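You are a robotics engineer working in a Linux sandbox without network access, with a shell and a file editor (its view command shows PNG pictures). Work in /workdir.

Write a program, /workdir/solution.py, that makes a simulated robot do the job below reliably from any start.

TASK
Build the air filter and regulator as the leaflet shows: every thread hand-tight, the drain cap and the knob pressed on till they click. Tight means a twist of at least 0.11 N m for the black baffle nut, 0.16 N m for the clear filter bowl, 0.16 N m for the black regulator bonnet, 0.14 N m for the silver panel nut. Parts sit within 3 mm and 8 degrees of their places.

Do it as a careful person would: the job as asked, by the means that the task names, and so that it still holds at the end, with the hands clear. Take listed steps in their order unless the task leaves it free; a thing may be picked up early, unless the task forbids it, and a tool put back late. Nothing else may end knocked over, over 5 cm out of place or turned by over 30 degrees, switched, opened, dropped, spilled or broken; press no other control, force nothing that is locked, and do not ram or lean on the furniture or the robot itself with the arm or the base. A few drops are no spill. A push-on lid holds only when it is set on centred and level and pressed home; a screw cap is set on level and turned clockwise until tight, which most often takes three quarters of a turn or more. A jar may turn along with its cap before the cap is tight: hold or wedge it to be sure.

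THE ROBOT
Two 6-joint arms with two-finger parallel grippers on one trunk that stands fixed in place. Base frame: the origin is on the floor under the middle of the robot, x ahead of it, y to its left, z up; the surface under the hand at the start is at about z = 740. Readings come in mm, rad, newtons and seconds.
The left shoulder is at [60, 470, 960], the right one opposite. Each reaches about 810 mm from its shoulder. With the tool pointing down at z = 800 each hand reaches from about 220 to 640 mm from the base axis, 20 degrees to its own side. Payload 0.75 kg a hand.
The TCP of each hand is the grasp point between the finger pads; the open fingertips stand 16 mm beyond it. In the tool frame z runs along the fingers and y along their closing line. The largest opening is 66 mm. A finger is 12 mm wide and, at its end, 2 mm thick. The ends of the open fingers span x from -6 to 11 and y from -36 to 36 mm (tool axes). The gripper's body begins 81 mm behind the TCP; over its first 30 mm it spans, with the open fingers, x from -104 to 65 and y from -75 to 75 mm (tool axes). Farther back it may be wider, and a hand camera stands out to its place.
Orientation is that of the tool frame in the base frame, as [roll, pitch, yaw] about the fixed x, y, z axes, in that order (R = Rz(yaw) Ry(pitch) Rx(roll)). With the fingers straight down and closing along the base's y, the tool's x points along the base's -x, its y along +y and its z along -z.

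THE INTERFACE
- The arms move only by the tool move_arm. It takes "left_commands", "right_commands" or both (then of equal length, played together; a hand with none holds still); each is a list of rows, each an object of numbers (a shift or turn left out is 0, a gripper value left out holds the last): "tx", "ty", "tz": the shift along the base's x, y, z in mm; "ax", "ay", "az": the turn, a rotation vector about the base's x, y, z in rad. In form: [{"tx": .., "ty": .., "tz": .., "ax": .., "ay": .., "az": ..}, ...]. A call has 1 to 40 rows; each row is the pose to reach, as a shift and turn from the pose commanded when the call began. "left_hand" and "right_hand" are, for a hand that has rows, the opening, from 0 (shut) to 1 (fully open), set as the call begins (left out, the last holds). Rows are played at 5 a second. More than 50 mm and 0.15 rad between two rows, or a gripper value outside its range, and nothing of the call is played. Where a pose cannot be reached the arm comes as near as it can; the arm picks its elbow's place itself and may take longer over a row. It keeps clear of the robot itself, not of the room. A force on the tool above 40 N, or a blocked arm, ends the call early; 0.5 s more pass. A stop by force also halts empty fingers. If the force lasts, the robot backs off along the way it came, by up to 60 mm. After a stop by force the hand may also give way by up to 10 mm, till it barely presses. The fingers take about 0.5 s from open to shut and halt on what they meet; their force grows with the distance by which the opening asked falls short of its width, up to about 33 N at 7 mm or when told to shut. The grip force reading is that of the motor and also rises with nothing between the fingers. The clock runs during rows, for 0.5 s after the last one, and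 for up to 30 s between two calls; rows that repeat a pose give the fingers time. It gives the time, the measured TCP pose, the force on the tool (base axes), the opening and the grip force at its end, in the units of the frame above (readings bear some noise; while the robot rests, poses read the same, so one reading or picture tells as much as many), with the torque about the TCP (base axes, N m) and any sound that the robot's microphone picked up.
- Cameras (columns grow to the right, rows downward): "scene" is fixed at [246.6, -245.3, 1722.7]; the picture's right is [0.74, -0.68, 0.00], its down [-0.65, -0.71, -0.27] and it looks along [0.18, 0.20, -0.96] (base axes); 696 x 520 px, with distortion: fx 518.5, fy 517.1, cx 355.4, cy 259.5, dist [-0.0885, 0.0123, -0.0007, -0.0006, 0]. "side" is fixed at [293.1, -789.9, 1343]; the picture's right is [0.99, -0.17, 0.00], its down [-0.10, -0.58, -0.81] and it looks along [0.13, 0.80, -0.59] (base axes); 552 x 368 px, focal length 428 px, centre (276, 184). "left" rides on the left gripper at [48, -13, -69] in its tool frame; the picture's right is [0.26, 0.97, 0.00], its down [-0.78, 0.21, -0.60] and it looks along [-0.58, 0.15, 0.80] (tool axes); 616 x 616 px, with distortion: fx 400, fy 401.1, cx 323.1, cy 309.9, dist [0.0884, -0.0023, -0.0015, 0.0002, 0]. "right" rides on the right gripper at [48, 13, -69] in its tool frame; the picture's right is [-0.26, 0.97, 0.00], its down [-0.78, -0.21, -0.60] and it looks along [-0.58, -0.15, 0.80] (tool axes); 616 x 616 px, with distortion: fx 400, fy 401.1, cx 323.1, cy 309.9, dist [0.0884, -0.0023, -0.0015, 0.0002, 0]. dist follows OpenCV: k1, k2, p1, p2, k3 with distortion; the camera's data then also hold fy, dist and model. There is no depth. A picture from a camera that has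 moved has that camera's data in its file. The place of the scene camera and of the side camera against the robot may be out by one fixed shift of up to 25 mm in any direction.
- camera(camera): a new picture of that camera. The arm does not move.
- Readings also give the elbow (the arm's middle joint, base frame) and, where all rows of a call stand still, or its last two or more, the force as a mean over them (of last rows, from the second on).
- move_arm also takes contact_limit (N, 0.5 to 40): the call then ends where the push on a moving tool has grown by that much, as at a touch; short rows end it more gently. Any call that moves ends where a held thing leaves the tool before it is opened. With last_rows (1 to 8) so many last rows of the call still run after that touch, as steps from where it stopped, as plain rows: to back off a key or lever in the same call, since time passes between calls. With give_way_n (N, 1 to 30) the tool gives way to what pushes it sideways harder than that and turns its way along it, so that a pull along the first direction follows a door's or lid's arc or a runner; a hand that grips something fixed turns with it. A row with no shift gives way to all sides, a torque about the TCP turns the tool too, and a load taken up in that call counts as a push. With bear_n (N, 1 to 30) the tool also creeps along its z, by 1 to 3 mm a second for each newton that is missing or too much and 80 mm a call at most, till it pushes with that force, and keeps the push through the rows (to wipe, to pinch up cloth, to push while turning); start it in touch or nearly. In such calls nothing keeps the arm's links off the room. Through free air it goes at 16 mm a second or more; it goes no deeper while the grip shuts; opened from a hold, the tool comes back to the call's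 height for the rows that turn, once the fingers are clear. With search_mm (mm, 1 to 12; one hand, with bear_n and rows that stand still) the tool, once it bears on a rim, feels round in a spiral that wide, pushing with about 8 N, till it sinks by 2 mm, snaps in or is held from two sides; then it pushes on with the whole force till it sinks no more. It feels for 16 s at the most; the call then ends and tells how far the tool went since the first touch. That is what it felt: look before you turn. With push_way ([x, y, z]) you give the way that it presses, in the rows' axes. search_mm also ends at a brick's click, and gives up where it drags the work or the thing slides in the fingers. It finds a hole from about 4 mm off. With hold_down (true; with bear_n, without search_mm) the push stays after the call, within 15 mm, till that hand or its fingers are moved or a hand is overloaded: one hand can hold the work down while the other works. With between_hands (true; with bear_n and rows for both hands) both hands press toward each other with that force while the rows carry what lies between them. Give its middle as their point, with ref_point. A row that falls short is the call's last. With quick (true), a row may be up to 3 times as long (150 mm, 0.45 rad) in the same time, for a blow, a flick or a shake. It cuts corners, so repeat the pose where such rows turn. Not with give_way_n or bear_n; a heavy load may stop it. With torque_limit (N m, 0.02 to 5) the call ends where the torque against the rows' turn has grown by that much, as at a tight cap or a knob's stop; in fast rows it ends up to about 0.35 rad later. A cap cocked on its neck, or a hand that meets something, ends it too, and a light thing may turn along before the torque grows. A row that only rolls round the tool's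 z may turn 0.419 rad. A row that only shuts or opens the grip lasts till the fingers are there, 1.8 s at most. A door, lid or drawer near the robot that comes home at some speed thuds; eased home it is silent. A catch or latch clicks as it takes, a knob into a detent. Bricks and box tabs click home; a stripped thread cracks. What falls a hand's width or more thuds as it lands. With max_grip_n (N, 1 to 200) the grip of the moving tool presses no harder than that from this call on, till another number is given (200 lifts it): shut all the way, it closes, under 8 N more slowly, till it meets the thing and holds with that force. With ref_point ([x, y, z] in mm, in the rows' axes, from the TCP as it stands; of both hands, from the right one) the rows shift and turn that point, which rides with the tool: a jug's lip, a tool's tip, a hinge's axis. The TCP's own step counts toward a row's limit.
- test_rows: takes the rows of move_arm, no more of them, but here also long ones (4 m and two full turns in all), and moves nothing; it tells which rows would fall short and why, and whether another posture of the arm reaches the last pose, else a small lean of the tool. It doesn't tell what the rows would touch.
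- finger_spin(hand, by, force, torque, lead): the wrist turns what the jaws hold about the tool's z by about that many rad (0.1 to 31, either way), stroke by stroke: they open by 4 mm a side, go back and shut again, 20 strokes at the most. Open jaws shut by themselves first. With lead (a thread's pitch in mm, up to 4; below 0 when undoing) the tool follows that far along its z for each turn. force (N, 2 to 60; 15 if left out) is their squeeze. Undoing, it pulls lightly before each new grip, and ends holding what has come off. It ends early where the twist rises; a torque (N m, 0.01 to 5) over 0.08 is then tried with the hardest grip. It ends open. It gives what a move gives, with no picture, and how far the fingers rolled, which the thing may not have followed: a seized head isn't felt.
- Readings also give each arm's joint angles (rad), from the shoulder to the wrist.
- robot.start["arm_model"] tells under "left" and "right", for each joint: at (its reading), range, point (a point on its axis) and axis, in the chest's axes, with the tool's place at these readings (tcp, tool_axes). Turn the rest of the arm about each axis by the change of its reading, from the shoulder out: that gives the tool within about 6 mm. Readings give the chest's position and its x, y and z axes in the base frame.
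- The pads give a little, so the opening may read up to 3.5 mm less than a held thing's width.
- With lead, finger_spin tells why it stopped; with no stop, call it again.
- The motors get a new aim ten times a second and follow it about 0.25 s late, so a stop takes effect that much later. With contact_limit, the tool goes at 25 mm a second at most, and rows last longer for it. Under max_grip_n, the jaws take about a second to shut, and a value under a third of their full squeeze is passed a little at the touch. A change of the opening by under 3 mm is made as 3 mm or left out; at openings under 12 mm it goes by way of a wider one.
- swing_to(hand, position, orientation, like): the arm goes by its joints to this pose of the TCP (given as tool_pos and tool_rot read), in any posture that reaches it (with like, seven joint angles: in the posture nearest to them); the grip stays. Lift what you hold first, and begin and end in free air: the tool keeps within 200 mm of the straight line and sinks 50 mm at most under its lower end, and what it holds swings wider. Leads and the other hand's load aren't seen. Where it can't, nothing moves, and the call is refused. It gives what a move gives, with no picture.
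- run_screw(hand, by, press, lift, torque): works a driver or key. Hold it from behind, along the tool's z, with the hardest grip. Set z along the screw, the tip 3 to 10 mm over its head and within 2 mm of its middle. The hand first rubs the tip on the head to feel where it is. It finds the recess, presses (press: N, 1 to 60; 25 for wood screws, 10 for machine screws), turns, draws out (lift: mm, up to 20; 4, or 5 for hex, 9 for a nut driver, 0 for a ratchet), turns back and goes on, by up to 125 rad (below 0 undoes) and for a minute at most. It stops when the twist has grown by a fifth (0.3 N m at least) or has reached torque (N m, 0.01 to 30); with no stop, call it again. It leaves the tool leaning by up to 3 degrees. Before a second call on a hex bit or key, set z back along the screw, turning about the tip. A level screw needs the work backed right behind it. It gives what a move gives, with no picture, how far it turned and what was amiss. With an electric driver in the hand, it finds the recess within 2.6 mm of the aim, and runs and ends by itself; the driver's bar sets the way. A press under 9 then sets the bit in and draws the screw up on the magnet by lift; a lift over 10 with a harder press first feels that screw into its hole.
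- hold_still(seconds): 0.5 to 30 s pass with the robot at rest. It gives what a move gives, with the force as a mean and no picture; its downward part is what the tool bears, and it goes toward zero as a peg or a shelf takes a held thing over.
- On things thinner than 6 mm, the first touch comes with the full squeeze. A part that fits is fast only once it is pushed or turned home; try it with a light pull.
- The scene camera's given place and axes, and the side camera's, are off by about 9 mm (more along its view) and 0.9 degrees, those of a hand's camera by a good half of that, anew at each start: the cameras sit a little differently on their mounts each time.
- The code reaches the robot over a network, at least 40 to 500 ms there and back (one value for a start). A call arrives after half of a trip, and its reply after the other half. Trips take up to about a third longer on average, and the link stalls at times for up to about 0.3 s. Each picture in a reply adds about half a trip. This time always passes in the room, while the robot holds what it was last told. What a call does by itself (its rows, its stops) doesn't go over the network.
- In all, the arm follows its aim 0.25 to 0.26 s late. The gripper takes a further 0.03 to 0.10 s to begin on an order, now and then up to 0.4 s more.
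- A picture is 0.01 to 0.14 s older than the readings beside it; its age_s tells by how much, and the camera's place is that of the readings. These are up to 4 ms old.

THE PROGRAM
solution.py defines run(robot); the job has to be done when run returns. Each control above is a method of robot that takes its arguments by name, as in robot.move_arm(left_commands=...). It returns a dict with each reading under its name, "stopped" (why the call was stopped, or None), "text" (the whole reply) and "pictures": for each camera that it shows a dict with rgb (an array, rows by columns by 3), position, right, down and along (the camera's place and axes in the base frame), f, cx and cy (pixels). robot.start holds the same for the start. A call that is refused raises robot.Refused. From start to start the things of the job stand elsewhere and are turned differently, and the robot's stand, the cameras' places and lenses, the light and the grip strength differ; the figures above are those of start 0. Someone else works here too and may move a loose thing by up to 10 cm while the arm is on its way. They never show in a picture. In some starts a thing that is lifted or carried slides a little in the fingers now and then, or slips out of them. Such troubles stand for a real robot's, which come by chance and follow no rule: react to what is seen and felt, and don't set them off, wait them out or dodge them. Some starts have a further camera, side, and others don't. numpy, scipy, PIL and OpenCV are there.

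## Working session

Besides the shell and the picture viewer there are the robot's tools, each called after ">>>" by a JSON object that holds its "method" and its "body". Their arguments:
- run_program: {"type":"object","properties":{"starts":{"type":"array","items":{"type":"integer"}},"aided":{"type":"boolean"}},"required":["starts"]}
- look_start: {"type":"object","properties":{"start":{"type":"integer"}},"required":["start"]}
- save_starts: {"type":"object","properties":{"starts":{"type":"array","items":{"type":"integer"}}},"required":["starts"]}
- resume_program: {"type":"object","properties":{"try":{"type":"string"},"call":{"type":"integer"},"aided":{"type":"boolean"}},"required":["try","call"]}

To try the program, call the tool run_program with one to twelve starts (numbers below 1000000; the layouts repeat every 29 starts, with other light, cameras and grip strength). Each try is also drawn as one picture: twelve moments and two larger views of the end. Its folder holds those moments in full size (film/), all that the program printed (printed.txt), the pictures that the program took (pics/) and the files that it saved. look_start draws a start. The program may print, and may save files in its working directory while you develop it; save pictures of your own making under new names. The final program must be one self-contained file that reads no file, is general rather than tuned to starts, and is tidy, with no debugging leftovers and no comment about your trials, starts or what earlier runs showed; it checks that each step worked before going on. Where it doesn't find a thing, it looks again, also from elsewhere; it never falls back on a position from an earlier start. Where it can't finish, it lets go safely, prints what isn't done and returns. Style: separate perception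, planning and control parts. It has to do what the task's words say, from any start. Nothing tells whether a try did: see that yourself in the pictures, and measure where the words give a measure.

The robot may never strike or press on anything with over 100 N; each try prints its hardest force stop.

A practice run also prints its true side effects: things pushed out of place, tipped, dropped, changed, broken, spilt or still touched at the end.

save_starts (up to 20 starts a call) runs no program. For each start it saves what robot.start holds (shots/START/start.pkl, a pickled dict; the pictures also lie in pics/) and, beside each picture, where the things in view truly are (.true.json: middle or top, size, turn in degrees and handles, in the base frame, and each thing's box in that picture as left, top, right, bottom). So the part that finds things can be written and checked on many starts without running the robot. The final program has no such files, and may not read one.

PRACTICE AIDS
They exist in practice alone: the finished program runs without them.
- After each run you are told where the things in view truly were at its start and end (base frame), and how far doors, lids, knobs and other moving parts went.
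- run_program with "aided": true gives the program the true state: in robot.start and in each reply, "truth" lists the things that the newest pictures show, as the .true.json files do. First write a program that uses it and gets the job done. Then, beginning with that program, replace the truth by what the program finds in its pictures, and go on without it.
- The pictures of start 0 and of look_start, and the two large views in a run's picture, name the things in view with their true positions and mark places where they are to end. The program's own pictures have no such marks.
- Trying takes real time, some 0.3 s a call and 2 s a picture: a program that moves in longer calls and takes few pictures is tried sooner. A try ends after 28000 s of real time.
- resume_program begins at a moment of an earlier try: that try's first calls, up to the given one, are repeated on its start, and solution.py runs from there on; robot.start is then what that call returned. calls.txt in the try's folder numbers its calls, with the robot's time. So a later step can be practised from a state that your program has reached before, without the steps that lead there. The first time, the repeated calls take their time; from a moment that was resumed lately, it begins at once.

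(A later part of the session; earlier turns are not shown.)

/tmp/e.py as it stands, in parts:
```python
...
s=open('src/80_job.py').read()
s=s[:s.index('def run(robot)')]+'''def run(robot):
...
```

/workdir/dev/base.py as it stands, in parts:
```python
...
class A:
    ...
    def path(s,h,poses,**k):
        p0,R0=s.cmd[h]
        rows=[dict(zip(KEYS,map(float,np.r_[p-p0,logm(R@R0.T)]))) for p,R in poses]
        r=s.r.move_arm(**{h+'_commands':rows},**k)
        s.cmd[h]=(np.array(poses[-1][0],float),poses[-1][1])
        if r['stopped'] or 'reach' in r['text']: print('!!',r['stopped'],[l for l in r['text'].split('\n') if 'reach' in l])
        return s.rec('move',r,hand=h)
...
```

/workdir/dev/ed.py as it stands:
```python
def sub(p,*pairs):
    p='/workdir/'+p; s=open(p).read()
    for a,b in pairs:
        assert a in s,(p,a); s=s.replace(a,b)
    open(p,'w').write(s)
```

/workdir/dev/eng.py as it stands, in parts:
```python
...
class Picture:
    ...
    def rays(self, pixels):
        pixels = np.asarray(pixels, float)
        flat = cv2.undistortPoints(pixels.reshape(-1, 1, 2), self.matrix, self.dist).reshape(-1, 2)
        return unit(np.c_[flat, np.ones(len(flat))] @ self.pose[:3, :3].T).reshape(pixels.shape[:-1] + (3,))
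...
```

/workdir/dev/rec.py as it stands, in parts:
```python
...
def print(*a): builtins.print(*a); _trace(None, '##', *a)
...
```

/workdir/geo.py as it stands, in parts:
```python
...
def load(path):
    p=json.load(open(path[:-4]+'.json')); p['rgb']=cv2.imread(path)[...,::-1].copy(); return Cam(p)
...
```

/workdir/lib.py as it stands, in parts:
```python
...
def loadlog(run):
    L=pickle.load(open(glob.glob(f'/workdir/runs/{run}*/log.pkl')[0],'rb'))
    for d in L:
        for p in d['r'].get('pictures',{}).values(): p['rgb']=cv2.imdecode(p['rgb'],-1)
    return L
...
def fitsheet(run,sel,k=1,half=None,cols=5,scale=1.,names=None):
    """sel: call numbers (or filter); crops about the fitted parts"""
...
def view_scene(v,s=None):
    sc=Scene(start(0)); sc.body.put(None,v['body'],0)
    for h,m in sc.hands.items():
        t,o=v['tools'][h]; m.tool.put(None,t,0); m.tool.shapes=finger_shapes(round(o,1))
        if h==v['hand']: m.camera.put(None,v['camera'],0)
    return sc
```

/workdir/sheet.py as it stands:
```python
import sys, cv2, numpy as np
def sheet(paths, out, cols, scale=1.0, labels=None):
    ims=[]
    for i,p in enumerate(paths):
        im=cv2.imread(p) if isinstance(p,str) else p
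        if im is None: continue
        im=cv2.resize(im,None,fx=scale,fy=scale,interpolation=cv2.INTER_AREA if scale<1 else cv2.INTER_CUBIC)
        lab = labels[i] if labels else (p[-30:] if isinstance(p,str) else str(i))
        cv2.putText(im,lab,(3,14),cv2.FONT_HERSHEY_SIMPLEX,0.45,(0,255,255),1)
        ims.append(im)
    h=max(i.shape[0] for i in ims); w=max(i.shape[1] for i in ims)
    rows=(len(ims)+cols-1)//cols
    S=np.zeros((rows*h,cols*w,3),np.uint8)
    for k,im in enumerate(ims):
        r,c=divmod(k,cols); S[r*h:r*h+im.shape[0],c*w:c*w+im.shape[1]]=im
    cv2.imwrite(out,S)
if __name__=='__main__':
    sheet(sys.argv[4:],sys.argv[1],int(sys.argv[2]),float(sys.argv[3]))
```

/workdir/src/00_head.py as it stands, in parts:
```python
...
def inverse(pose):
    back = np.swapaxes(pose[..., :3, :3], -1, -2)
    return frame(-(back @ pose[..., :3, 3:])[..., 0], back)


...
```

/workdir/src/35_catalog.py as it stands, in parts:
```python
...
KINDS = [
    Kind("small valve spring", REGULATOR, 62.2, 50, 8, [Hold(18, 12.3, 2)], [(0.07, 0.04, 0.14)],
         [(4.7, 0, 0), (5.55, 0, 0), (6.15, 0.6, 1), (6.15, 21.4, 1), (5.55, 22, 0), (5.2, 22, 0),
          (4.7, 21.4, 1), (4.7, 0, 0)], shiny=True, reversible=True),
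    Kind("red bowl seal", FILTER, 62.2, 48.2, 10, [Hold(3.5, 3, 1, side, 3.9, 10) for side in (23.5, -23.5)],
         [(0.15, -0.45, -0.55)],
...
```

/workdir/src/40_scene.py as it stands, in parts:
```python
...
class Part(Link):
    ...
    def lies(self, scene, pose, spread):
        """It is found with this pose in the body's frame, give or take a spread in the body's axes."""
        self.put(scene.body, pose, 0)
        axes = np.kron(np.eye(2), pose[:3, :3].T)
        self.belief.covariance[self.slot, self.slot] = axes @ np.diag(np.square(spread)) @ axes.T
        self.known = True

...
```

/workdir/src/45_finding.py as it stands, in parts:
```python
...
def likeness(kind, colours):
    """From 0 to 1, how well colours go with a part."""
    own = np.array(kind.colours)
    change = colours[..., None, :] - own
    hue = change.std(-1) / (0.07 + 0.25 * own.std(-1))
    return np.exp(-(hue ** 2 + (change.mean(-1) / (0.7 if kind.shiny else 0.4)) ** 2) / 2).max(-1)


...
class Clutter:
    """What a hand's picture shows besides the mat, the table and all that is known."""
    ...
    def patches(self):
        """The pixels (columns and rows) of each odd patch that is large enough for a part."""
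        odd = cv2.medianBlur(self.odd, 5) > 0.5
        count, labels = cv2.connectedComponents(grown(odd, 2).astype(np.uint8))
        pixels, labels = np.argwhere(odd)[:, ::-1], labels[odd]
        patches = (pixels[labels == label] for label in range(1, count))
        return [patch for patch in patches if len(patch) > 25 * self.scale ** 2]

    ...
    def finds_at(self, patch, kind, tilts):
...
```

```bash
cd /workdir && cat dev/rec.py lib.py mk.sh dev/full.py; ls runs | tail -8; ls runs/037_start6 | head -20; df -h /workdir | tail -1; nproc; free -m
```

```text
# ---- dev only ----
import pickle, time, re, glob
np.set_printoptions(suppress=True, linewidth=200, precision=1)
class Rec:
    """records all calls"""
    def __init__(s, robot): s._r = robot; s.start = robot.start; s.Refused = robot.Refused; s.log = [dict(f='start', k={}, r=s._slim(robot.start, True))]; s.note = {}; s.base = 0; s.checks = {}
    def _slim(s, r, keep=False):
        d = dict(r); d['pictures'] = {c: {**p, 'rgb': cv2.imencode('.png', p['rgb'])[1] if keep else None} for c, p in r.get('pictures', {}).items()}
        return d
    def n(s): return s.base + len(s.log) - 1
    def __getattr__(s, f):
        def call(**k):
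            r = getattr(s._r, f)(**k); s.log.append(dict(f=f, k=k, r=s._slim(r), note=dict(s.note), n=s.n() + 1, fits=[]))
            odd = [l for l in r['text'].split('\n') if not re.match(r'(left|right)(_| joints allow)|time_s|chest|truth|stops so far', l) and l.strip()] if f != 'camera' else []
            if r.get('stopped') or odd: print('!!', s.n(), f, (' | '.join(odd) or r.get('stopped')).replace('; the commanded pose is now the measured one', ' [reset]')[:300])
            return r
        return call
    def save(s): pickle.dump(s.log, open('log.pkl', 'wb')); pickle.dump(s.checks, open('checks.pkl', 'wb'))
def truth_pose(t, kind):
    a, b = np.radians(t['yaw']), np.radians(t['tilt'])
    up = np.array([np.cos(a) * np.sin(b), np.sin(a) * np.sin(b), np.cos(b)])
    return pointing(np.array(t['centre']) - up * kind.height / 2, up)
def _fmt(x):
    if isinstance(x, Grasp): return '%s h%.0f/w%.0f/r%.0f t%.0f s%.0f c%.0f' % (x.hand, x.hold.height, x.hold.width, x.hold.room, *np.degrees([x.tilt, x.spin, x.cant]))
    if isinstance(x, np.ndarray) and x.shape == (6,): x = x * np.repeat([1, 57.3], 3)
    return str(np.round(x, 1)) if isinstance(x, (float, np.floating)) else str(x)
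import builtins
def _trace(self, *a): builtins.print(REC[0].n(), *map(_fmt, a), file=open('trace.txt', 'a'))
def print(*a): builtins.print(*a); _trace(None, '##', *a)
Job.trace = _trace
Arm.trace = lambda self, d: _trace(self, ' miss', self.hand, d)
REC = []
_fit = Scene.fit
def _logged_fit(self, hand, picture, link):
    cam = self.hands[hand].camera; before = link.seen_from(cam); s = _fit(self, hand, picture, link)
    if REC and 'fits' in REC[0].log[-1]:
        f = EdgeFit(picture, link.shapes, self.blockers(hand, link)); pose = before if s is None else s.pose
        REC[0].log[-1]['fits'].append(dict(name=link.kind.name if isinstance(link, Part) else 'body', before=before, pose=pose, doubt=self.belief.doubt(cam, link),
            support=s and s.support, surprise=s and s.surprise, px=picture.project(apply(pose, f.outline(pose)[:, 0])).astype(np.float32),
            camera=cam.pose, parts=[p.pose.astype(np.float32) if p.known else None for p in self.parts], body=self.body.pose, tools={h: (m.tool.pose, m.opening) for h, m in self.hands.items()}))
    return s
Scene.fit = _logged_fit
def get_state(job):
    B = job.scene.belief; ix = {id(l): i for i, l in enumerate(B.links)}
    plain = lambda o, skip=(): {k: v for k, v in vars(o).items() if isinstance(v, (bool, int, float, str, np.ndarray, type(None))) and k not in skip}
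    return pickle.loads(pickle.dumps(dict(cov=B.covariance, links=[(ix.get(id(l.parent)), plain(l, ('parent',))) for l in B.links],
        hands={h: plain(m) for h, m in job.scene.hands.items()}, arms={h: (plain(a, ('held',)), ix.get(id(a.held)), a.grasp and __import__('dataclasses').astuple(a.grasp)) for h, a in job.arms.items()})))
def set_state(job, st):
    B = job.scene.belief; B.covariance = st['cov']
    for l, (p, d) in zip(B.links, st['links']): l.parent = None if p is None else B.links[p]; vars(l).update(d)
    for h, m in job.scene.hands.items(): vars(m).update(st['hands'][h]); m.tool.shapes = finger_shapes(round(m.opening, 1))
    for h, a in job.arms.items():
        a.adrift = False; vars(a).update(st['arms'][h][0])
        i = st['arms'][h][1]; a.held = None if i is None else B.links[i]
        g = st['arms'][h][2] if len(st['arms'][h]) > 2 else None; a.grasp = g and Grasp(g[0], Hold(*g[1]), *g[2:])
def check(job, name):
    r = job.robot; r.checks[name] = (r.n(), get_state(job), r.first); job.trace('CHECK', name)
def begin(robot, resume=None):
    robot = Rec(robot); robot.first = robot.log[0]['r']
    if resume:
        n, st, first = pickle.load(open(glob.glob('/workdir/runs/%s*/checks.pkl' % resume[0])[0], 'rb'))[resume[1]]
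        now = robot.start; robot.first = first
        robot.start = {**first, 'pictures': {c: {**p, 'rgb': cv2.imdecode(p['rgb'], -1)} for c, p in first['pictures'].items()}}
    job = Job(robot); REC[:] = [robot, job]
    if resume:
        set_state(job, st); robot.base = n
        if 'left_tool_pos' in now:
            print('resumed', [np.abs(difference(read_pose(now, h), job.scene.hands[h].read)).max().round(2) for h in HANDS]); job.scene.follow(now)
    return job
def _tz(self, kind):
    for d in self.robot.log[:-6:-1]:
        for t in d['r'].get('truth', []):
            if t['name'] == kind.name: return 'TRUE %s y%d t%d' % (np.round(apply(inverse(self.scene.body.pose), t['centre']) - kind.axis - UP * kind.height / 2, 0).tolist(), t['yaw'], t['tilt'])
Job.tz = _tz
Job.check = lambda self, name: check(self, name)
def _off(self, part):
    pose = part.seen_from(self.scene.body)
    return np.r_[pose[:3, 3] - part.kind.axis, np.degrees(pose[:2, 2])]
Job.off = _off
def _found(self, parts, finds):
    T = {t['name']: t for d in self.robot.log for t in d['r'].get('truth', [])}; out = []
    for p in parts:
        m = max([f.merit for f in sorted_out(finds, 0.1) if f.rest.kind is p.kind], default=0)
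        e = np.linalg.norm(p.middle - T[p.kind.name]['centre']) if p.known and p.kind.name in T else -1
        if len(parts) == 1 or m < .35 or e > 8: out.append('%s %.2f e%.0f' % (p.kind.name, m, e))
    return ', '.join(out)
Job.found = _found
def run(robot):
    job = begin(robot, RESUME); t0, c0 = time.time(), time.process_time()
    try: go(job)
    except Setback as e: print('SETBACK', e)
    finally: job.robot.save(); print('calls', job.robot.n(), 'real %.0f cpu %.0f MB %d' % (time.time() - t0, time.process_time() - c0, __import__('resource').getrusage(0).ru_maxrss / 1000))
def go_on(job):
    def build():
        for count, part in enumerate(job.scene.parts, 1):
            if not part.home: job.check(count - 1); job.persist(part.kind.name, job.mount, job.scene.parts[:count])
            if count >= LAST: break
    job.build = build; job.work()
LAST = 16
import glob as _g, json, pickle, glob, time, sys, os
for _f in sorted(_g.glob('/workdir/src/*.py')): exec(compile(open(_f).read(),_f,'exec'))
sys.path.insert(0,'/workdir')
from sheet import sheet
np.set_printoptions(suppress=True,linewidth=200,precision=2)
def truth(s):
    th={}
    for f in glob.glob(f'/workdir/shots/{s}/pics/*.true.json'):
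        for t in json.load(open(f))['things']: th[t['name']]=t
    return th
def start(s): return pickle.load(open(f'/workdir/shots/{s}/start.pkl','rb'))
def draw(pic,uv,k=1,col=(0,255,255),box=None,gamma=0.7,im=None):
    if box is None: box=(0,0,pic.rgb.shape[1],pic.rgb.shape[0])
    if im is None:
        a=np.pad(pic.rgb,((400,400),(400,400),(0,0)))[box[1]+400:box[3]+400,box[0]+400:box[2]+400,::-1]
        im=cv2.resize((255*(a/255.)**gamma).astype('u1'),None,fx=k,fy=k,interpolation=cv2.INTER_CUBIC)
    for u,v in np.asarray(uv).reshape(-1,2):
        if abs(u)<5000 and abs(v)<5000: cv2.circle(im,(int(round(((u-box[0]+.5)*k-.5)*16)),int(round(((v-box[1]+.5)*k-.5)*16))),10 if k<2 else 16,col,-1,cv2.LINE_AA,4)
    return im
def loadlog(run):
    L=pickle.load(open(glob.glob(f'/workdir/runs/{run}*/log.pkl')[0],'rb'))
    for d in L:
        for p in d['r'].get('pictures',{}).values(): p['rgb']=cv2.imdecode(p['rgb'],-1)
    return L
def wire(pic,T,corners,im,k=1,col=(0,255,255)):
    c=np.asarray(corners,float)
    for i in range(len(c)):
        for j in range(i):
            if (np.abs(c[i]-c[j])>1e-6).sum()==1:
                P=pic.project(apply(T,np.linspace(c[i],c[j],8)))
                cv2.polylines(im,[np.rint((P+.5)*k).astype(np.int32)],False,col,1,cv2.LINE_AA)
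    return im
def box_corners(low, high): return np.array(list(product(*zip(low, high))), float)
def truth_pose(t, kind):
    a, b = np.radians(t['yaw']), np.radians(t['tilt'])
    up = np.array([np.cos(a) * np.sin(b), np.sin(a) * np.sin(b), np.cos(b)])
    return pointing(np.array(t['centre']) - up * kind.height / 2, up)
def fitsheet(run,sel,k=1,half=None,cols=5,scale=1.,names=None):
    """sel: call numbers (or filter); crops about the fitted parts"""
    L=loadlog(run); ims=[]; lab=[]
    for d in L:
        if d['f']!='camera' or not (sel(d) if callable(sel) else d['n'] in sel): continue
        h=d['k']['camera']; pic=Picture(d['r']['pictures'][h]); F=[f for f in d['fits'] if f['name']!='body']
        box=None
        if half and F and len(F[-1]['px']): c=F[-1]['px'].mean(0).astype(int); box=(c[0]-half,c[1]-half,c[0]+half,c[1]+half)
        elif half: continue
        im=draw(pic,[],k,box=box)
        for f in d['fits']: im=draw(pic,f['px'],k,(0,255,255) if f['name']=='body' else (0,0,255),box,im=im)
        ims.append(im); lab.append('%d%s '%(d['n'],h[0])+' '.join('%s %.2f/%.0f'%(f['name'].split()[-1][:4],f['support'] or 0,f['surprise'] or 0) for f in d['fits']))
    sheet(ims,'/workdir/v/a.png',cols,scale,lab)
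def survey_views(s,run='012'):
    L=pickle.load(open('/workdir/runs/%s_start%d/log.pkl'%(run,s),'rb')); V=[]
    for d in L:
        if d['f']=='camera' and d['k']['camera']!='scene' and d.get('fits'):
            h=d['k']['camera']; p=dict(d['r']['pictures'][h]); p['rgb']=cv2.imdecode(p['rgb'],-1); f=d['fits'][0]
            cam=f['body']@inverse(f['pose']); fix=cam@inverse(f['camera'])
            V.append(dict(n=d['n'],hand=h,pic=Picture(p),camera=cam,body=f['body'],support=f['support'],tools={k:((fix if k==h else np.eye(4))@t,o) for k,(t,o) in f['tools'].items()}))
    return V
class _L:
    def __init__(s,**k): vars(s).update(k)
def view_scene(v,s=None):
    sc=Scene(start(0)); sc.body.put(None,v['body'],0)
    for h,m in sc.hands.items():
        t,o=v['tools'][h]; m.tool.put(None,t,0); m.tool.shapes=finger_shapes(round(o,1))
        if h==v['hand']: m.camera.put(None,v['camera'],0)
    return sc
#!/bin/sh
# usage: sh mk.sh dev/eN.py
cat src/*.py dev/rec.py "$@" > solution.py
RESUME=None
def go(job): job.work()
033_start0
034_start0
035_start0
036_start0
037_start0
037_start20
037_start3
037_start6
calls.txt
checks.pkl
film
film.png
log.pkl
pics
printed.txt
solution.py
trace.txt
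/dev/vda        252G  2.7G   79G   4% /
2
               total        used        free      shared  buff/cache   available
Mem:            3984         322        3664          13         221        3662
Swap:              0           0           0
```

```bash
cd /workdir && wc runs/037_start6/trace.txt && grep -v ' miss' runs/037_start6/trace.txt | cut -c1-170 | head -230
```

```text
  431  4458 22017 runs/037_start6/trace.txt
56 found brass poppet 0.21 e8, white valve seat 0.55 e8, green main spring 0.68 e8, steel spring button 0.43 e9, black regulator bonnet 0.49 e8, silver panel nut 0.00 e-1
56 CHECK 0
58 found small valve spring 0.46 e7
58 carry small valve spring True 3.0 right h18/w12/r14 t30 s40 c0 [-94.1 -89.7  -2.2   0.   -0. ]
69 pick right h18/w12/r14 t30 s20 c0 12.2
71 held 1 [-1.4 -0.2  1.8 -0.4  1.2  0.2]
75 held 1 [-1.8 -0.4  2.4 -0.6  1.5  0.4]
91 at [ 0.1 -0.5 64.4  0.  -0. ] None
94 down 57.2 [ 0.5  0.  61.2  0.7  0.3] [2.7, 1.7, 6.1]
97 held 1 [-1.6 -0.4  2.2 -1.7  2.5  1. ]
109 at [ 0.1 -0.4 65.   0.   0. ] None
112 down 57.2 [ 0.   1.2 61.3  0.1 -0.1] [3.9, 3.8, 4.8]
115 held 1 [-2.7 -0.4  2.5 -1.8  4.9  1. ]
130 at [-0.  -0.  65.4  0.2 -0. ] None
133 down 57.2 [-0.8  0.  61.5  0.8  0.8] [-3.1, -4.5, 6.2]
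136 held 1 [-2.6 -0.3  2.  -1.9  8.3  1. ]
147 at [ 0.4 -0.2 65.2  0.  -0.1] None
150 down 57.2 [ 1.   0.1 61.4  0.5  1. ] [-0.3, -1.3, 5.2]
151 ## Setback, small valve spring: it does not go on
163 found small valve spring 0.33 e7
163 carry small valve spring True 3.0 right h18/w12/r14 t30 s40 c0 [-96.3 -90.2  -2.2   0.   -0. ]
175 pick right h18/w12/r14 t30 s20 c0 11.5
177 held 1 [-0.6 -0.1  0.  -0.6  3.3  0.3]
181 held 1 [-0.1 -0.1 -0.9 -0.4  3.1  0.2]
197 at [-0.6 -1.  62.9  0.3  0.2] None
200 down 57.2 [-1.2 -0.8 55.3  0.8  0.4] [3.2, 2.3, 3.5]
203 down 54.2 [-1.1 -0.7 54.3 -0.5 -0.4] [15.4, 14.0, -4.2]
204 down 51.2 [-0.6  0.2 54.  -0.2 -0. ] [-7.7, -8.8, 2.5]
208 on 2 True [ 0.3  0.2 49.8 -0.6 -0.2] TRUE [-6.0, -3.0, 50.0] y153 t0
208 CHECK on0
208 CHECK 1
211 found red bowl seal 0.66 e5
211 carry red bowl seal True 6.2 left h4/w3/r10 t50 s0 c0 [-144.8   86.8    4.2    0.    -0. ]
223 pick left h4/w3/r10 t50 s50 c0 2.1
225 held 1 [-0.5  0.2  1.8 -1.2 -6.9  1.8]
230 held 1 [-0.4  0.4  2.4 -0.8 -6.9  1.5]
242 at [-0.1 -0.1 65.6  0.  -0. ] None
245 down 65.2 [-0.2  0.5 63.2 -0.1 -0.1] [-2.8, 3.8, 2.8]
246 down 62.2 [ 0.6 -0.8 62.  -0.1 -0. ] [-9.0, 12.2, 2.4]
250 on 2 True [-0.2 -0.9 58.2 -2.1 -4. ] TRUE [-6.0, -4.0, 58.0] y-144 t5
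250 CHECK on1
258 push [ 2.  -0.   6.6] [2.7, -1.0, 7.8]
259 push [0.3 1.2 1.3] [-0.7, 0.1, 5.3]
260 push [0.  1.4 0.4] [0.2, 1.4, 8.4]
264 pressed left h5/w46/r0 t25 s320 c0 1 [-0.1 -0.1 47.1 -0.7  0.3] TRUE [-5.0, -2.0, 47.0] y-144 t0
270 on 2 True [ 0.5  0.5 50.3 -0.1 -0.1] TRUE [-5.0, -2.0, 50.0] y154 t0
270 CHECK 2
273 found brass poppet 0.24 e7
273 carry brass poppet False 4.1 right h13/w15/r14 t-50 s200 c0 [-209.  -117.1   -6.8  -56.6    8.9]
284 pick right h13/w15/r14 t-50 s180 c0 14.9
286 held 1 [ 0.5  0.2 -0.9  0.  -0.5  0. ]
297 found brass poppet 0.80 e5
297 carry brass poppet True 2.4 right h13/w15/r14 t35 s40 c0 [-121.7  102.4   -2.1   -0.     0. ]
309 pick right h13/w15/r14 t35 s60 c0 14.9
311 held 1 [-1.2 -0.2  1.4 -0.2 -0.5  0.1]
315 held 1 [-1.1 -0.2  1.5  0.1 -0.2 -0.1]
328 at [-0.1 -0.4 73.5 -0.   0.3] [ 0.2  0.4 50.3  0.6  0.2]
331 down 67.4 [-1.8 -0.9 66.9  0.3  0.2] [-5.4, -2.9, 2.7]
332 down 64.4 [ 0.  -0.4 65.   0.3  0. ] [-12.5, -9.9, 1.6]
336 on 2 True [-0.3 -0.2 63.  -0.6  0.2] TRUE [-6.0, -3.0, 63.0] y23 t0
336 CHECK on2
336 CHECK 3
339 found white swirl vane 0.77 e5
339 carry white swirl vane True 2.5 left h6/w33/r14 t20 s320 c0 [-144.5  167.    -2.4    0.1   -0. ]
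348 pick left h6/w33/r14 t20 s0 c0 32.3
350 held 1 [-0.2  0.1  0.4 -0.1 -0.7  0. ]
355 held 1 [ 0.2  0.1 -0.2  0.1  0.  -0. ]
368 at [ -0.8   0.  119.2   0.   -0.1] None
371 down 111.2 [ -0.7  -0.1 110.1   0.    0.1] [1.9, -1.9, 3.4]
372 down 101.2 [ -0.2   1.  100.1   0.1  -0.3] [-4.8, 2.0, 2.9]
373 down 91.2 [-0.2  0.  90.4  0.4 -0.3] [2.4, -1.8, 4.4]
374 down 81.2 [-0.2  0.2 80.2  0.2 -0.3] [2.6, -1.9, 3.7]
375 down 71.2 [-0.5  0.5 69.9  0.1 -0.1] [2.1, -2.8, 3.6]
378 down 66.4 [-0.6  0.3 65.8 -0.3  0.5] [-0.3, 0.5, 3.6]
379 down 63.4 [ 0.5 -0.1 63.8 -0.1  0.2] [-13.3, 11.6, 0.8]
383 on 2 True [ 0.2  0.2 62.   0.4  0. ] TRUE [-5.0, -2.0, 62.0] y-130 t0
383 CHECK on3
383 CHECK 4
386 found white valve seat 0.70 e8
386 carry white valve seat True 2.7 right h12/w28/r14 t35 s40 c0 [-144.7 -236.6   -2.3    0.     0. ]
395 pick right h12/w28/r14 t35 s120 c0 26.9
397 held 1 [-0.2 -0.  -0.1 -0.  -0.   0. ]
402 held 1 [ 0.1 -0.  -0.5  0.   0.1 -0. ]
412 at [-1.1  0.1 96.1  0.2 -0.2] [-0.3 -0.2 62.9 -0.6  0.1]
415 down 88.5 [-0.4 -1.3 87.6  0.2  0. ] [0.1, 0.1, 3.5]
416 down 78.5 [-0.8 -0.3 77.4  0.4  0.2] [-0.8, -1.4, 3.6]
419 down 66.4 [-0.7  0.3 65.6  0.2  0.2] [0.0, -1.1, 4.1]
420 down 63.4 [-0.2  0.4 63.7 -0.  -0.2] [2.1, 2.0, 4.2]
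424 on 2 True [-0.6  0.7 62.   0.3  0.1] TRUE [-6.0, -2.0, 61.0] y-170 t0
424 CHECK on4
424 CHECK 5
427 found bronze filter element 0.79 e4
427 carry bronze filter element True 2.1 left h17/w26/r14 t20 s320 c0 [-144.6  242.6   -2.2   -0.2   -0.1]
436 pick left h17/w26/r14 t20 s300 c0 25.0
438 held 1 [-0.1  0.1 -0.  -0.2 -0.4  0.1]
443 held 1 [ 0.7  0.1  1.9 -0.2 -0.5  0.1]
458 at [ -1.3  -1.1 118.4   0.4   0. ] None
461 down 111.2 [  0.8  -1.6 114.6   0.4  -0.1] [4.2, -2.9, 6.6]
464 held 1 [ 0.7  0.1  1.9 -0.2  0.2  0.1]
479 at [  0.3  -0.3 123.3  -0.    0.1] None
482 down 111.2 [  0.1  -0.1 112.8  -0.2   0.3] [0.8, -2.9, 3.1]
483 down 101.2 [ -0.6  -0.3 101.1   0.    0.3] [-2.1, 1.7, 1.8]
484 down 91.2 [-0.  -0.6 92.8 -0.   0.2] [2.7, -1.2, 4.6]
487 down 78.4 [-0.7 -0.6 81.5 -0.1  0.4] [2.5, -1.8, 3.6]
488 down 75.4 [ 0.  -0.6 77.4 -0.2  0.2] [-6.3, 5.7, 1.6]
492 on 2 True [-0.  -0.8 73.8  0.  -0.1] TRUE [-5.0, -3.0, 74.0] y-77 t0
492 CHECK on5
492 CHECK 6
496 found black diaphragm 0.83 e6
496 carry black diaphragm True 2.7 right h8/w14/r14 t35 s40 c0 [-193.8   60.6   -1.9    0.     0. ]
507 pick right h8/w14/r14 t35 s40 c0 12.0
509 held 1 [ 0.3  0.2 -1.6  0.2 -0.2 -0.1]
513 held 1 [-0.3  0.  -0.5  0.1 -1.  -0.5]
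526 at [-0.6  0.2 97.8  0.1 -0.2] [-0.3 -0.2 62.9 -0.6  0. ]
529 down 89.6 [-1.5 -1.4 86.9 -0.1  0.1] [-12.2, -12.6, -0.6]
530 down 86.6 [-1.1  0.1 86.7 -0.1  0. ] [-9.0, -9.6, 1.1]
534 on 2 True [-1.9  1.3 85.8 -0.2  0. ] TRUE [-7.0, -1.0, 85.0] y83 t0
534 CHECK on6
534 CHECK 7
537 found black baffle nut 0.62 e5
537 carry black baffle nut True 2.1 left h11/w22/r14 t25 s320 c0 [ 61.7 247.4  -2.3  -0.   -0. ]
549 pick left h11/w22/r14 t25 s270 c0 22.5
551 held 1 [-0.3  0.   0.1 -0.3 -0.4  0.1]
556 held 1 [-0.1  0.1 -0.3 -0.   0.   0. ]
569 at [  0.2  -0.8 119.1   0.1   0.3] None
572 down 114.0 [ -0.6   0.5 114.7   0.1  -0.1] [2.4, -1.9, 3.7]
573 down 111.0 [ -0.1   0.5 113.1  -0.1   0.1] [3.4, -2.2, 4.2]
577 on 2 True [  0.2  -0.1 111.9  -0.1   0.3] TRUE [-5.0, -3.0, 112.0] y-98 t0
577 CHECK on7
577 stroke left h9/w22/r14 t35 s30 c0 20
593 turn 37.3 5.7 [2.0, 1.0, 3.0] 22.1
599 turn 37.3 5.7 [3.0, 4.0, 7.0] 21.2
606 turn 37.3 5.6 [4.0, 1.0, 5.0] 21.8
612 turn 37.3 5.6 [4.0, -2.0, 5.0] 21.0
619 turn 37.3 5.3 [4.0, -3.0, 2.0] 21.0
622 ## !! 622 move_arm stopped in row 5 (left hand): the held thing left the tool [reset]
622 ## Setback, black baffle nut: stopped in row 5 (left hand): the held thing left the tool; the commanded pose is now the measured one
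631 on 2 True [-0.2  1.2 85.6  0.4 -0.1] TRUE [-4.0, -1.0, 85.0] y82 t0
637 on 2 True [  1.2   0.1 110.3   0.7  -0.4] TRUE [-1.0, -2.0, 111.0] y45 t0
637 stroke left h9/w22/r14 t35 s30 c0 20
656 turn 37.3 4.2 [4.0, 7.0, 9.0] 22.1
662 turn 37.3 4.2 [7.0, 2.0, 6.0] 21.0
669 turn 37.3 3.8 [6.0, 1.0, 8.0] 21.8
675 turn 37.3 3.8 [4.0, 2.0, 6.0] 21.0
682 turn 37.3 3.1 [7.0, 2.0, 9.0] 21.6
688 turn 37.3 3.1 [7.0, 3.0, 9.0] 21.0
697 turn 37.3 1.3 [14.0, 10.0, 4.0, 0.0, 2.0] 21.0
706 turn 37.3 1.0 [3.0, 6.0, 6.0, 5.0, 6.0] 21.0
716 turn 37.3 0.8 [6.0, 5.0, 4.0, 4.0, 12.0, 6.0] 21.4
726 turn 37.3 0.4 [4.0, 7.0, 3.0, 6.0, 5.0, 9.0] 21.4
736 turn 37.3 0.1 [9.0, 10.0, 1.0, 3.0, 8.0, 9.0] 21.8
746 turn 37.3 -0.2 [6.0, 12.0, 4.0, 1.0, 8.0, 13.0] 21.0
756 turn 42.3 -0.6 [12.0, 6.0, 5.0, 3.0, 10.0, 13.0] 22.1
762 turn 47.3 -0.9 [11.0, 40.0] 21.2
767 turn 52.3 -0.9 [36.0] 21.8
771 tight 2 [  1.2   0.8 105.3   0.3   0.2] TRUE [-1.0, -2.0, 106.0] y-121 t0
777 on 2 True [-0.5  1.3 85.5  0.5  0.1] TRUE [-3.0, -1.0, 85.0] y82 t0
777 CHECK 8
780 found green main spring 0.59 e7
780 carry green main spring True 2.7 right h20/w22/r14 t35 s40 c0 [-191.8 -230.5   -2.2    0.1    0.1]
791 pick right h20/w22/r14 t35 s330 c0 20.8
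793 held 1 [ 1.  -0.  -0.2  0.3 -2.9 -0.2]
797 held 1 [ 1.5  0.1 -1.3  0.4 -4.1 -0.3]
813 at [  0.1   0.9 103.9  -0.1   0.1] [-0.5  1.3 85.5  0.3  0.1]
816 down 92.5 [-0.1  1.3 95.9 -0.2 -0.4] [0.6, 0.2, 2.6]
819 held 1 [ 0.3 -0.  -0.3  0.6 -6.2 -0.4]
835 at [ -0.2   2.1 103.8  -0.   -0.2] [-0.5  1.3 85.5  0.3  0. ]
838 down 92.5 [-2.4 -3.2 86.9  0.4 -0. ] [-15.8, -13.9, -0.2]
839 down 89.5 [-0.8  0.4 89.   0.  -0.1] [-15.5, -15.4, 0.2]
843 on 2 True [-1.   0.2 89.9 -1.  -0.9] TRUE [-4.0, -2.0, 89.0] y-177 t0
843 CHECK on8
843 CHECK 9
847 found steel spring button 0.45 e9
847 carry steel spring button True 2.8 right h11/w22/r14 t35 s40 c0 [ -42.1 -243.6   -2.3   -0.     0. ]
859 pick right h11/w22/r14 t35 s350 c0 20.8
861 held 1 [-0.3 -0.   0.2 -0.7 -0.6  0.5]
865 held 1 [ 0.2  0.  -0.4 -0.8 -0.2  0.5]
880 at [ -2.2  -0.5 123.5  -0.1   0.1] [-1.1  0.2 89.7 -0.9 -0.9]
883 down 118.5 [ -2.7   0.  117.9   0.2  -0.1] [1.7, 2.6, 2.9]
884 down 115.5 [ -1.2   0.4 116.7   0.   -0.3] [-9.1, -9.3, 1.7]
888 on 2 True [ -1.5   0.3 114.2   0.3  -0.2] TRUE [-5.0, -2.0, 114.0] y-157 t0
888 CHECK on9
888 CHECK 10
892 found black regulator bonnet 0.38 e10
892 carry black regulator bonnet False 1.7 right h40/w51/r14 t105 s0 c0 [  39.  -277.1   22.2   47.    32.8]
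903 pick right h40/w51/r14 t105 s0 c0 51.0
905 held 1 [-1.   0.1 -0.2  0.1  1.5  0.4]
955 found black regulator bonnet 0.00 e-1
960 on 0 False [-0.   0.  51.2  0.  -0. ] TRUE [-141.0, -9.0, -21.0] y3 t91
960 ## Setback, black regulator bonnet: it is nowhere to be seen
966 on 0 False [  0.    0.  114.3   0.   -0. ] TRUE [-5.0, -3.0, 114.0] y-157 t0
972 on 0 False [ 0.   0.  88.3  0.  -0. ] TRUE [-4.0, -3.0, 89.0] y-177 t0
978 on 0 False [ 0.   0.  85.4  0.  -0. ] TRUE [-5.0, -3.0, 85.0] y81 t0
984 on 0 False [ 0.   0.  62.2  0.  -0. ] TRUE [-4.0, -4.0, 61.0] y-172 t0
990 on 0 False [ 0.   0.  63.2  0.  -0. ] TRUE [-4.0, -4.0, 63.0] y21 t0
996 on 0 False [-0.  0. 50.  0. -0.] TRUE [-3.0, -3.0, 50.0] y153 t0
1002 on 0 False [ 0.  0. 50.  0. -0.] TRUE [-3.0, -3.0, 50.0] y153 t0
1039 found small valve spring 0.00 e-1
1043 on 0 False [ 0.  0. 50.  0. -0.] TRUE [-3.0, -3.0, 50.0] y153 t0
1043 ## Setback, black regulator bonnet: it is nowhere to be seen
1049 on 0 False [-0.  0. 50.  0. -0.] TRUE [-3.0, -3.0, 50.0] y153 t0
1086 found small valve spring 0.00 e-1
1090 on 0 False [ 0.  0. 50.  0. -0.] TRUE [-3.0, -3.0, 50.0] y153 t0
1090 ## Setback, black regulator bonnet: it is nowhere to be seen
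1096 on 0 False [-0.  0. 50.  0. -0.] TRUE [-3.0, -3.0, 50.0] y153 t0
1148 found small valve spring 0.00 e-1
1153 on 0 False [ 0.  0. 50.  0. -0.] TRUE [-3.0, -3.0, 50.0] y153 t0
1153 ## Setback, black regulator bonnet: it is nowhere to be seen
1159 on 0 False [ 0.  0. 50.  0. -0.] TRUE [-4.0, -3.0, 50.0] y153 t0
1198 found small valve spring 0.00 e-1
1203 on 0 False [ 0.  0. 50.  0. -0.] TRUE [-4.0, -3.0, 50.0] y153 t0
1203 ## Setback, black regulator bonnet: it is nowhere to be seen
1209 on 0 False [ 0.  0. 50.  0. -0.] TRUE [-4.0, -3.0, 50.0] y153 t0
1248 found small valve spring 0.00 e-1
1253 on 0 False [ 0.  0. 50.  0. -0.] TRUE [-4.0, -3.0, 50.0] y153 t0
1253 ## Setback, black regulator bonnet: it is nowhere to be seen
1259 on 0 False [ 0.  0. 50.  0. -0.] TRUE [-4.0, -3.0, 50.0] y153 t0
1298 found small valve spring 0.00 e-1
1303 on 0 False [ 0.  0. 50.  0. -0.] TRUE [-4.0, -2.0, 50.0] y153 t0
1303 ## Setback, black regulator bonnet: it is nowhere to be seen
1309 on 0 False [ 0.  0. 50.  0. -0.] TRUE [-4.0, -2.0, 50.0] y153 t0
1348 found small valve spring 0.00 e-1
1353 on 0 False [ 0.  0. 50.  0. -0.] TRUE [-4.0, -1.0, 50.0] y153 t0
1353 ## Setback, black regulator bonnet: it is nowhere to be seen
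1353 ## Stopped: gave up on: black regulator bonnet
1355 ## Not done: small valve spring, brass poppet, white valve seat, black diaphragm, green main spring, steel spring button, black regulator bonnet, clear filter bowl, 
1355 ## calls 1355 real 3748 cpu 301 MB 343
```

```bash
cd /workdir && ls runs/037_start6/pics | head -12; ls runs/037_start6/pics | wc -l; head -30 runs/037_start6/calls.txt | cut -c1-150; cat runs/037_start6/pics/005_*.json | head -c 700
```

```text
000_left.json
000_left.png
000_right.json
000_right.png
000_scene.json
000_scene.png
000_side.json
000_side.png
003_scene.json
003_scene.png
005_left.json
005_left.png
902
1 2.1 s swing_to
2 4.0 s swing_to
3 4.2 s camera
4 8.1 s move_arm
5 8.2 s camera
6 12.6 s move_arm
7 12.7 s camera
8 16.7 s move_arm
9 20.2 s move_arm
10 20.3 s camera
11 24.6 s move_arm
12 24.6 s camera
13 29.6 s move_arm
14 32.6 s move_arm
15 32.7 s camera
16 39.8 s move_arm
17 43.0 s move_arm
18 43.1 s camera
19 54.6 s move_arm
20 57.0 s move_arm
21 57.1 s camera
22 65.3 s move_arm
23 65.4 s camera
24 78.5 s move_arm
25 78.6 s camera
26 84.1 s move_arm
27 86.5 s move_arm
28 86.6 s camera
29 96.4 s move_arm
30 96.5 s camera
{"position": [373.9, 144.6, 1085.0], "right": [0.4639, 0.8834, -0.066], "down": [0.5788, -0.2459, 0.7775], "along": [0.6706, -0.3989, -0.6254], "f": 400.0, "cx": 323.1, "cy": 309.9, "fy": 401.1, "dist": [0.0884, -0.0023, -0.0015, 0.0002, 0], "model": "radial", "age_s": 0.018}
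```

```bash
cd /workdir && python3 - <<'EOF'
exec(open('dev/ed.py').read())
sub('lib.py',('''    L=pickle.load(open(glob.glob(f'/workdir/runs/{run}*/log.pkl')[0],'rb'))
    for d in L:
        for p in d['r'].get('pictures',{}).values(): p['rgb']=cv2.imdecode(p['rgb'],-1)
    return L
''','''    f=(glob.glob(f'/workdir/runs/{run}/log.pkl')+glob.glob(f'/workdir/runs/{run}*/log.pkl'))[0]
    L=pickle.load(open(f,'rb'))
    for d in L: d['dir']=os.path.dirname(f); d.setdefault('n',0)
    return L
def picof(d,cam=None):
    cam=cam or d['k']['camera']; p=dict(d['r']['pictures'][cam])
    p['rgb']=cv2.imread('%s/pics/%03d_%s.png'%(d['dir'],d['n'],cam))[...,::-1].copy(); return Picture(p)
'''),("pic=Picture(d['r']['pictures'][h]); F=","pic=picof(d); F="))
EOF
python3 - <<'EOF'
exec(open('lib.py').read())
L=loadlog('037_start6')
print([ (d['n'],d['k']['camera'][0]) for d in L if d['f']=='camera' and 888<d['n']<970])
fitsheet('037_start6',lambda d:903<d['n']<925,k=1,cols=4,scale=.55)
EOF
```

```text
[(892, 'r'), (894, 'r'), (896, 'r'), (898, 'r'), (905, 'r'), (907, 'r'), (913, 'r'), (915, 'r'), (917, 'r'), (919, 'r'), (921, 'r'), (924, 'l'), (926, 'l'), (929, 'r'), (931, 'r'), (934, 'l'), (937, 'r'), (940, 'l'), (943, 'r'), (946, 'l'), (948, 'l'), (950, 'l'), (952, 'r'), (955, 'l'), (959, 'l'), (960, 'r'), (965, 'l'), (966, 'r')][ WARN:0@0.536] global loadsave.cpp:275 findDecoder imread_('/workdir/runs/037_start6/pics/913_right.png'): can't open/read file: check file path/integrity
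Traceback (most recent call last):
  File "<stdin>", line 4, in <module>
  File "<string>", line 46, in fitsheet
  File "<string>", line 27, in picof
TypeError: 'NoneType' object is not subscriptable
```

View /workdir/v/a.png

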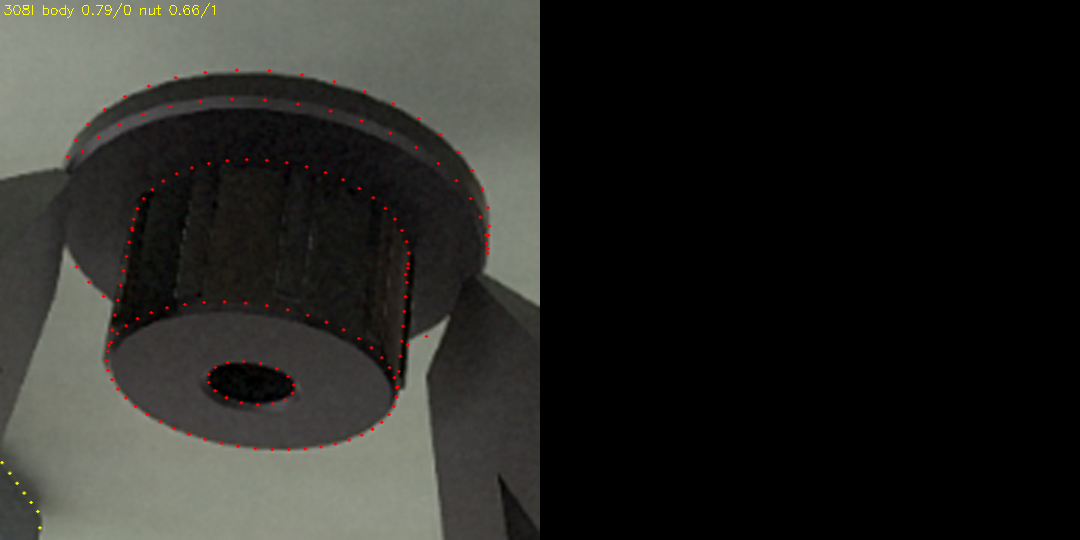

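```bash
cd /workdir && ls runs/037_start6/pics/*.png | sed 's/.*\///; s/.png//' | sort -n | tr '\n' ' ' | cut -c1-6000 | tail -c 2200; du -sh runs/037_start6/pics runs/037_start6/log.pkl; ls -la runs/037_start6/pics/907*
```

```text
50_right 851_left 856_right 857_left 862_right 863_left 870_right 871_left 873_right 874_left 879_right 880_left 885_right 886_left 892_right 893_left 897_left 898_right 902_right 905_right 907_right 909_right 916_right 919_right 920_left 926_right 927_left 932_right 933_left 938_right 939_left 943_left 944_right 948_right 950_right 952_right 954_right 961_right 963_right 969_right 972_right 974_right 976_right 978_right 981_left 983_left 986_right 988_right 991_left 994_right 997_left 1000_right 1003_left 1005_left 1007_left 1009_right 1012_left 1017_left 1018_right 1023_left 1024_right 1029_left 1030_right 1035_left 1036_right 1041_left 1042_right 1048_left 1049_right 1054_left 1055_right 1060_left 1061_right 1064_right 1066_right 1068_right 1071_left 1073_left 1076_right 1078_right 1081_left 1083_left 1086_right 1088_right 1090_right 1094_left 1097_right 1099_right 1102_left 1103_right 1108_left 1109_right 1112_right 1114_right 1116_right 1119_left 1121_left 1124_right 1126_right 1129_left 1131_left 1134_right 1136_right 1138_right 1142_left 1145_right 1147_right 1150_left 1151_right 1156_left 1157_right 1160_right 1162_right 1164_right 1167_left 1170_right 1173_left 1176_right 1179_left 1182_right 1185_left 1187_left 1190_right 1193_right 1196_left 1199_right 1202_left 1205_right 1207_left 1210_right 1214_left 1215_right 1220_left 1221_right 1224_right 1226_right 1228_right 1231_left 1233_left 1236_right 1238_right 1241_left 1244_left 1247_right 1249_right 1251_right 1254_left 1257_right 1259_right 1261_right 1265_left 1266_right 1271_left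 1272_right 1275_right 1277_right 1279_right 1282_left 1284_left 1287_right 1289_right 1292_left 1294_left 1298_right 1300_right 1302_right 1305_left 1308_right 1310_right 1312_right 1316_left 1317_right 1322_left 1323_right 1326_right 1328_right 1330_right 1333_left 1335_left 1338_right 1340_right 1343_left 1345_left 1348_right 1350_right 1352_right 1356_left 1359_right 1361_right 1363_right 1367_left 1368_right 1373_left 1374_right 1377_right 1379_right 1381_right 1384_left 1386_left 1389_right 1391_right 1394_left 1396_left 1399_right 1401_right 1403_right 1406_left 1409_right 1411_right 1413_right 1418_left 1419_right 
220M	runs/037_start6/pics
11M	runs/037_start6/log.pkl
-rw-r--r-- 1 agent agent    272 Jan  1  1970 runs/037_start6/pics/907_right.json
-rw-r--r-- 1 agent agent 465633 Jan  1  1970 runs/037_start6/pics/907_right.png
```

```bash
cd /workdir && python3 - <<'EOF'
exec(open('dev/ed.py').read())
sub('lib.py',('''    for d in L: d['dir']=os.path.dirname(f); d.setdefault('n',0)
''','''    files=sorted((x for x in glob.glob(os.path.dirname(f)+'/pics/*.png') if '/000_' not in x),key=lambda x:int(os.path.basename(x).split('_')[0]))
    for d in L: d.setdefault('n',0)
    for d,x in zip([d for d in L if d['f']=='camera'][::-1],files[::-1]): d['file']=x
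'''),("'%s/pics/%03d_%s.png'%(d['dir'],d['n'],cam)","d['file']"))
EOF
python3 - <<'EOF'
exec(open('lib.py').read())
fitsheet('037_start6',lambda d:d['n'] in (892,905,907,913,915,917,919,959,960,965,966),k=1,cols=4,scale=.6)
EOF
```

```text
(no output)
```

View /workdir/v/a.png

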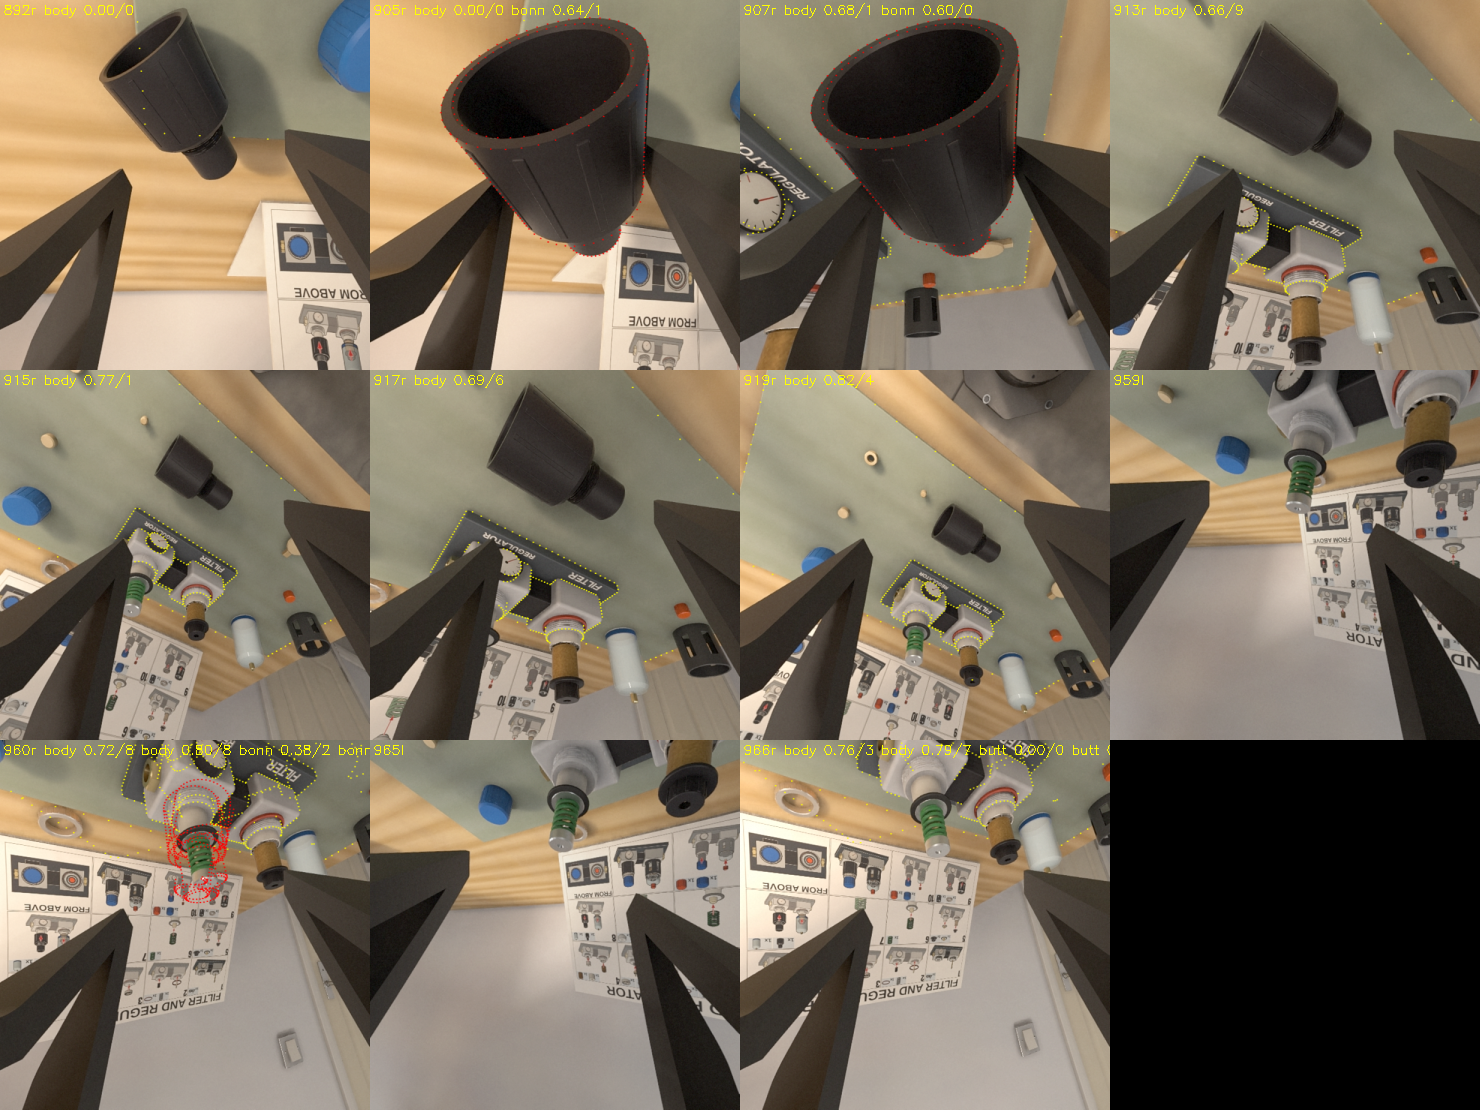

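```bash
cd /workdir && cat >> lib.py <<'EOF'
def scene_of(d,unknown=()):
    """the scene as believed at a camera call (after its body fit)"""
    f=d['fits'][0]; h=d['k']['camera']
    ok=f['name']=='body' and f['support'] and f['support']>.6
    cam=f['body']@inverse(f['pose']) if ok else f['camera']; fix=cam@inverse(f['camera'])
    sc=view_scene(dict(hand=h,camera=cam,body=f['body'],tools={k:((fix if k==h else np.eye(4))@t,o) for k,(t,o) in f['tools'].items()}))
    for i,(p,T) in enumerate(zip(sc.parts,f['parts'])):
        if T is not None and i not in unknown: p.lies(sc,inverse(f['body'])@T.astype(float),np.ones(6)*.01)
    return sc
EOF
python3 - <<'EOF'
exec(open('lib.py').read())
L=loadlog('037_start6'); D={d['n']:d for d in L}; ims=[]
kind=KINDS[10]
for n in (913,915,917,919):
    d=D[n]; sc=scene_of(d); c=Clutter(sc,'right',picof(d)); ims.append(cv2.cvtColor((c.odd*255).astype('u1'),cv2.COLOR_GRAY2BGR))
    for patch in c.patches():
        if len(patch)<1500: continue
        low, high = patch.min(0), patch.max(0)
        ray = c.rays[tuple((low + high)[::-1] // 2)]
        point = c.eye + ray * (min(kind.radius, kind.height / 2) - 8 - c.eye[2]) / min(ray[2], -0.05)
        radius = kind.radius * c.picture.focal[0] / np.linalg.norm(point - c.eye)
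        col=c.colour[patch[:, 1], patch[:, 0]]
        print(n,len(patch),point,np.median(col,0),(likeness(kind,col)>.2).sum(),.45*radius**2,[(round(f.merit,2)) for f in c.finds_at(patch,kind,kind.rests)])
sheet(ims,'v/a.png',4,.5)
EOF
```

```text
913 32838 [-141.53  -65.69   17.6 ] [-1.19 -1.29 -1.15] 32462 1944.2516611249948 [np.float64(0.0), np.float64(0.0), np.float64(0.0)]
915 8226 [-139.52  -62.03   17.6 ] [-1.17 -1.27 -1.12] 7971 497.46368089404325 [np.float64(0.0), np.float64(0.48), np.float64(0.08), np.float64(0.0)]
917 26990 [-142.02  -65.93   17.6 ] [-1.17 -1.27 -1.13] 26517 1495.790560412822 [np.float64(0.0), np.float64(0.0), np.float64(0.02), np.float64(0.0)]
919 6109 [-139.52  -60.36   17.6 ] [-1.19 -1.28 -1.15] 5819 423.3782059192023 [np.float64(0.0), np.float64(0.54), np.float64(0.15), np.float64(0.0)]
```

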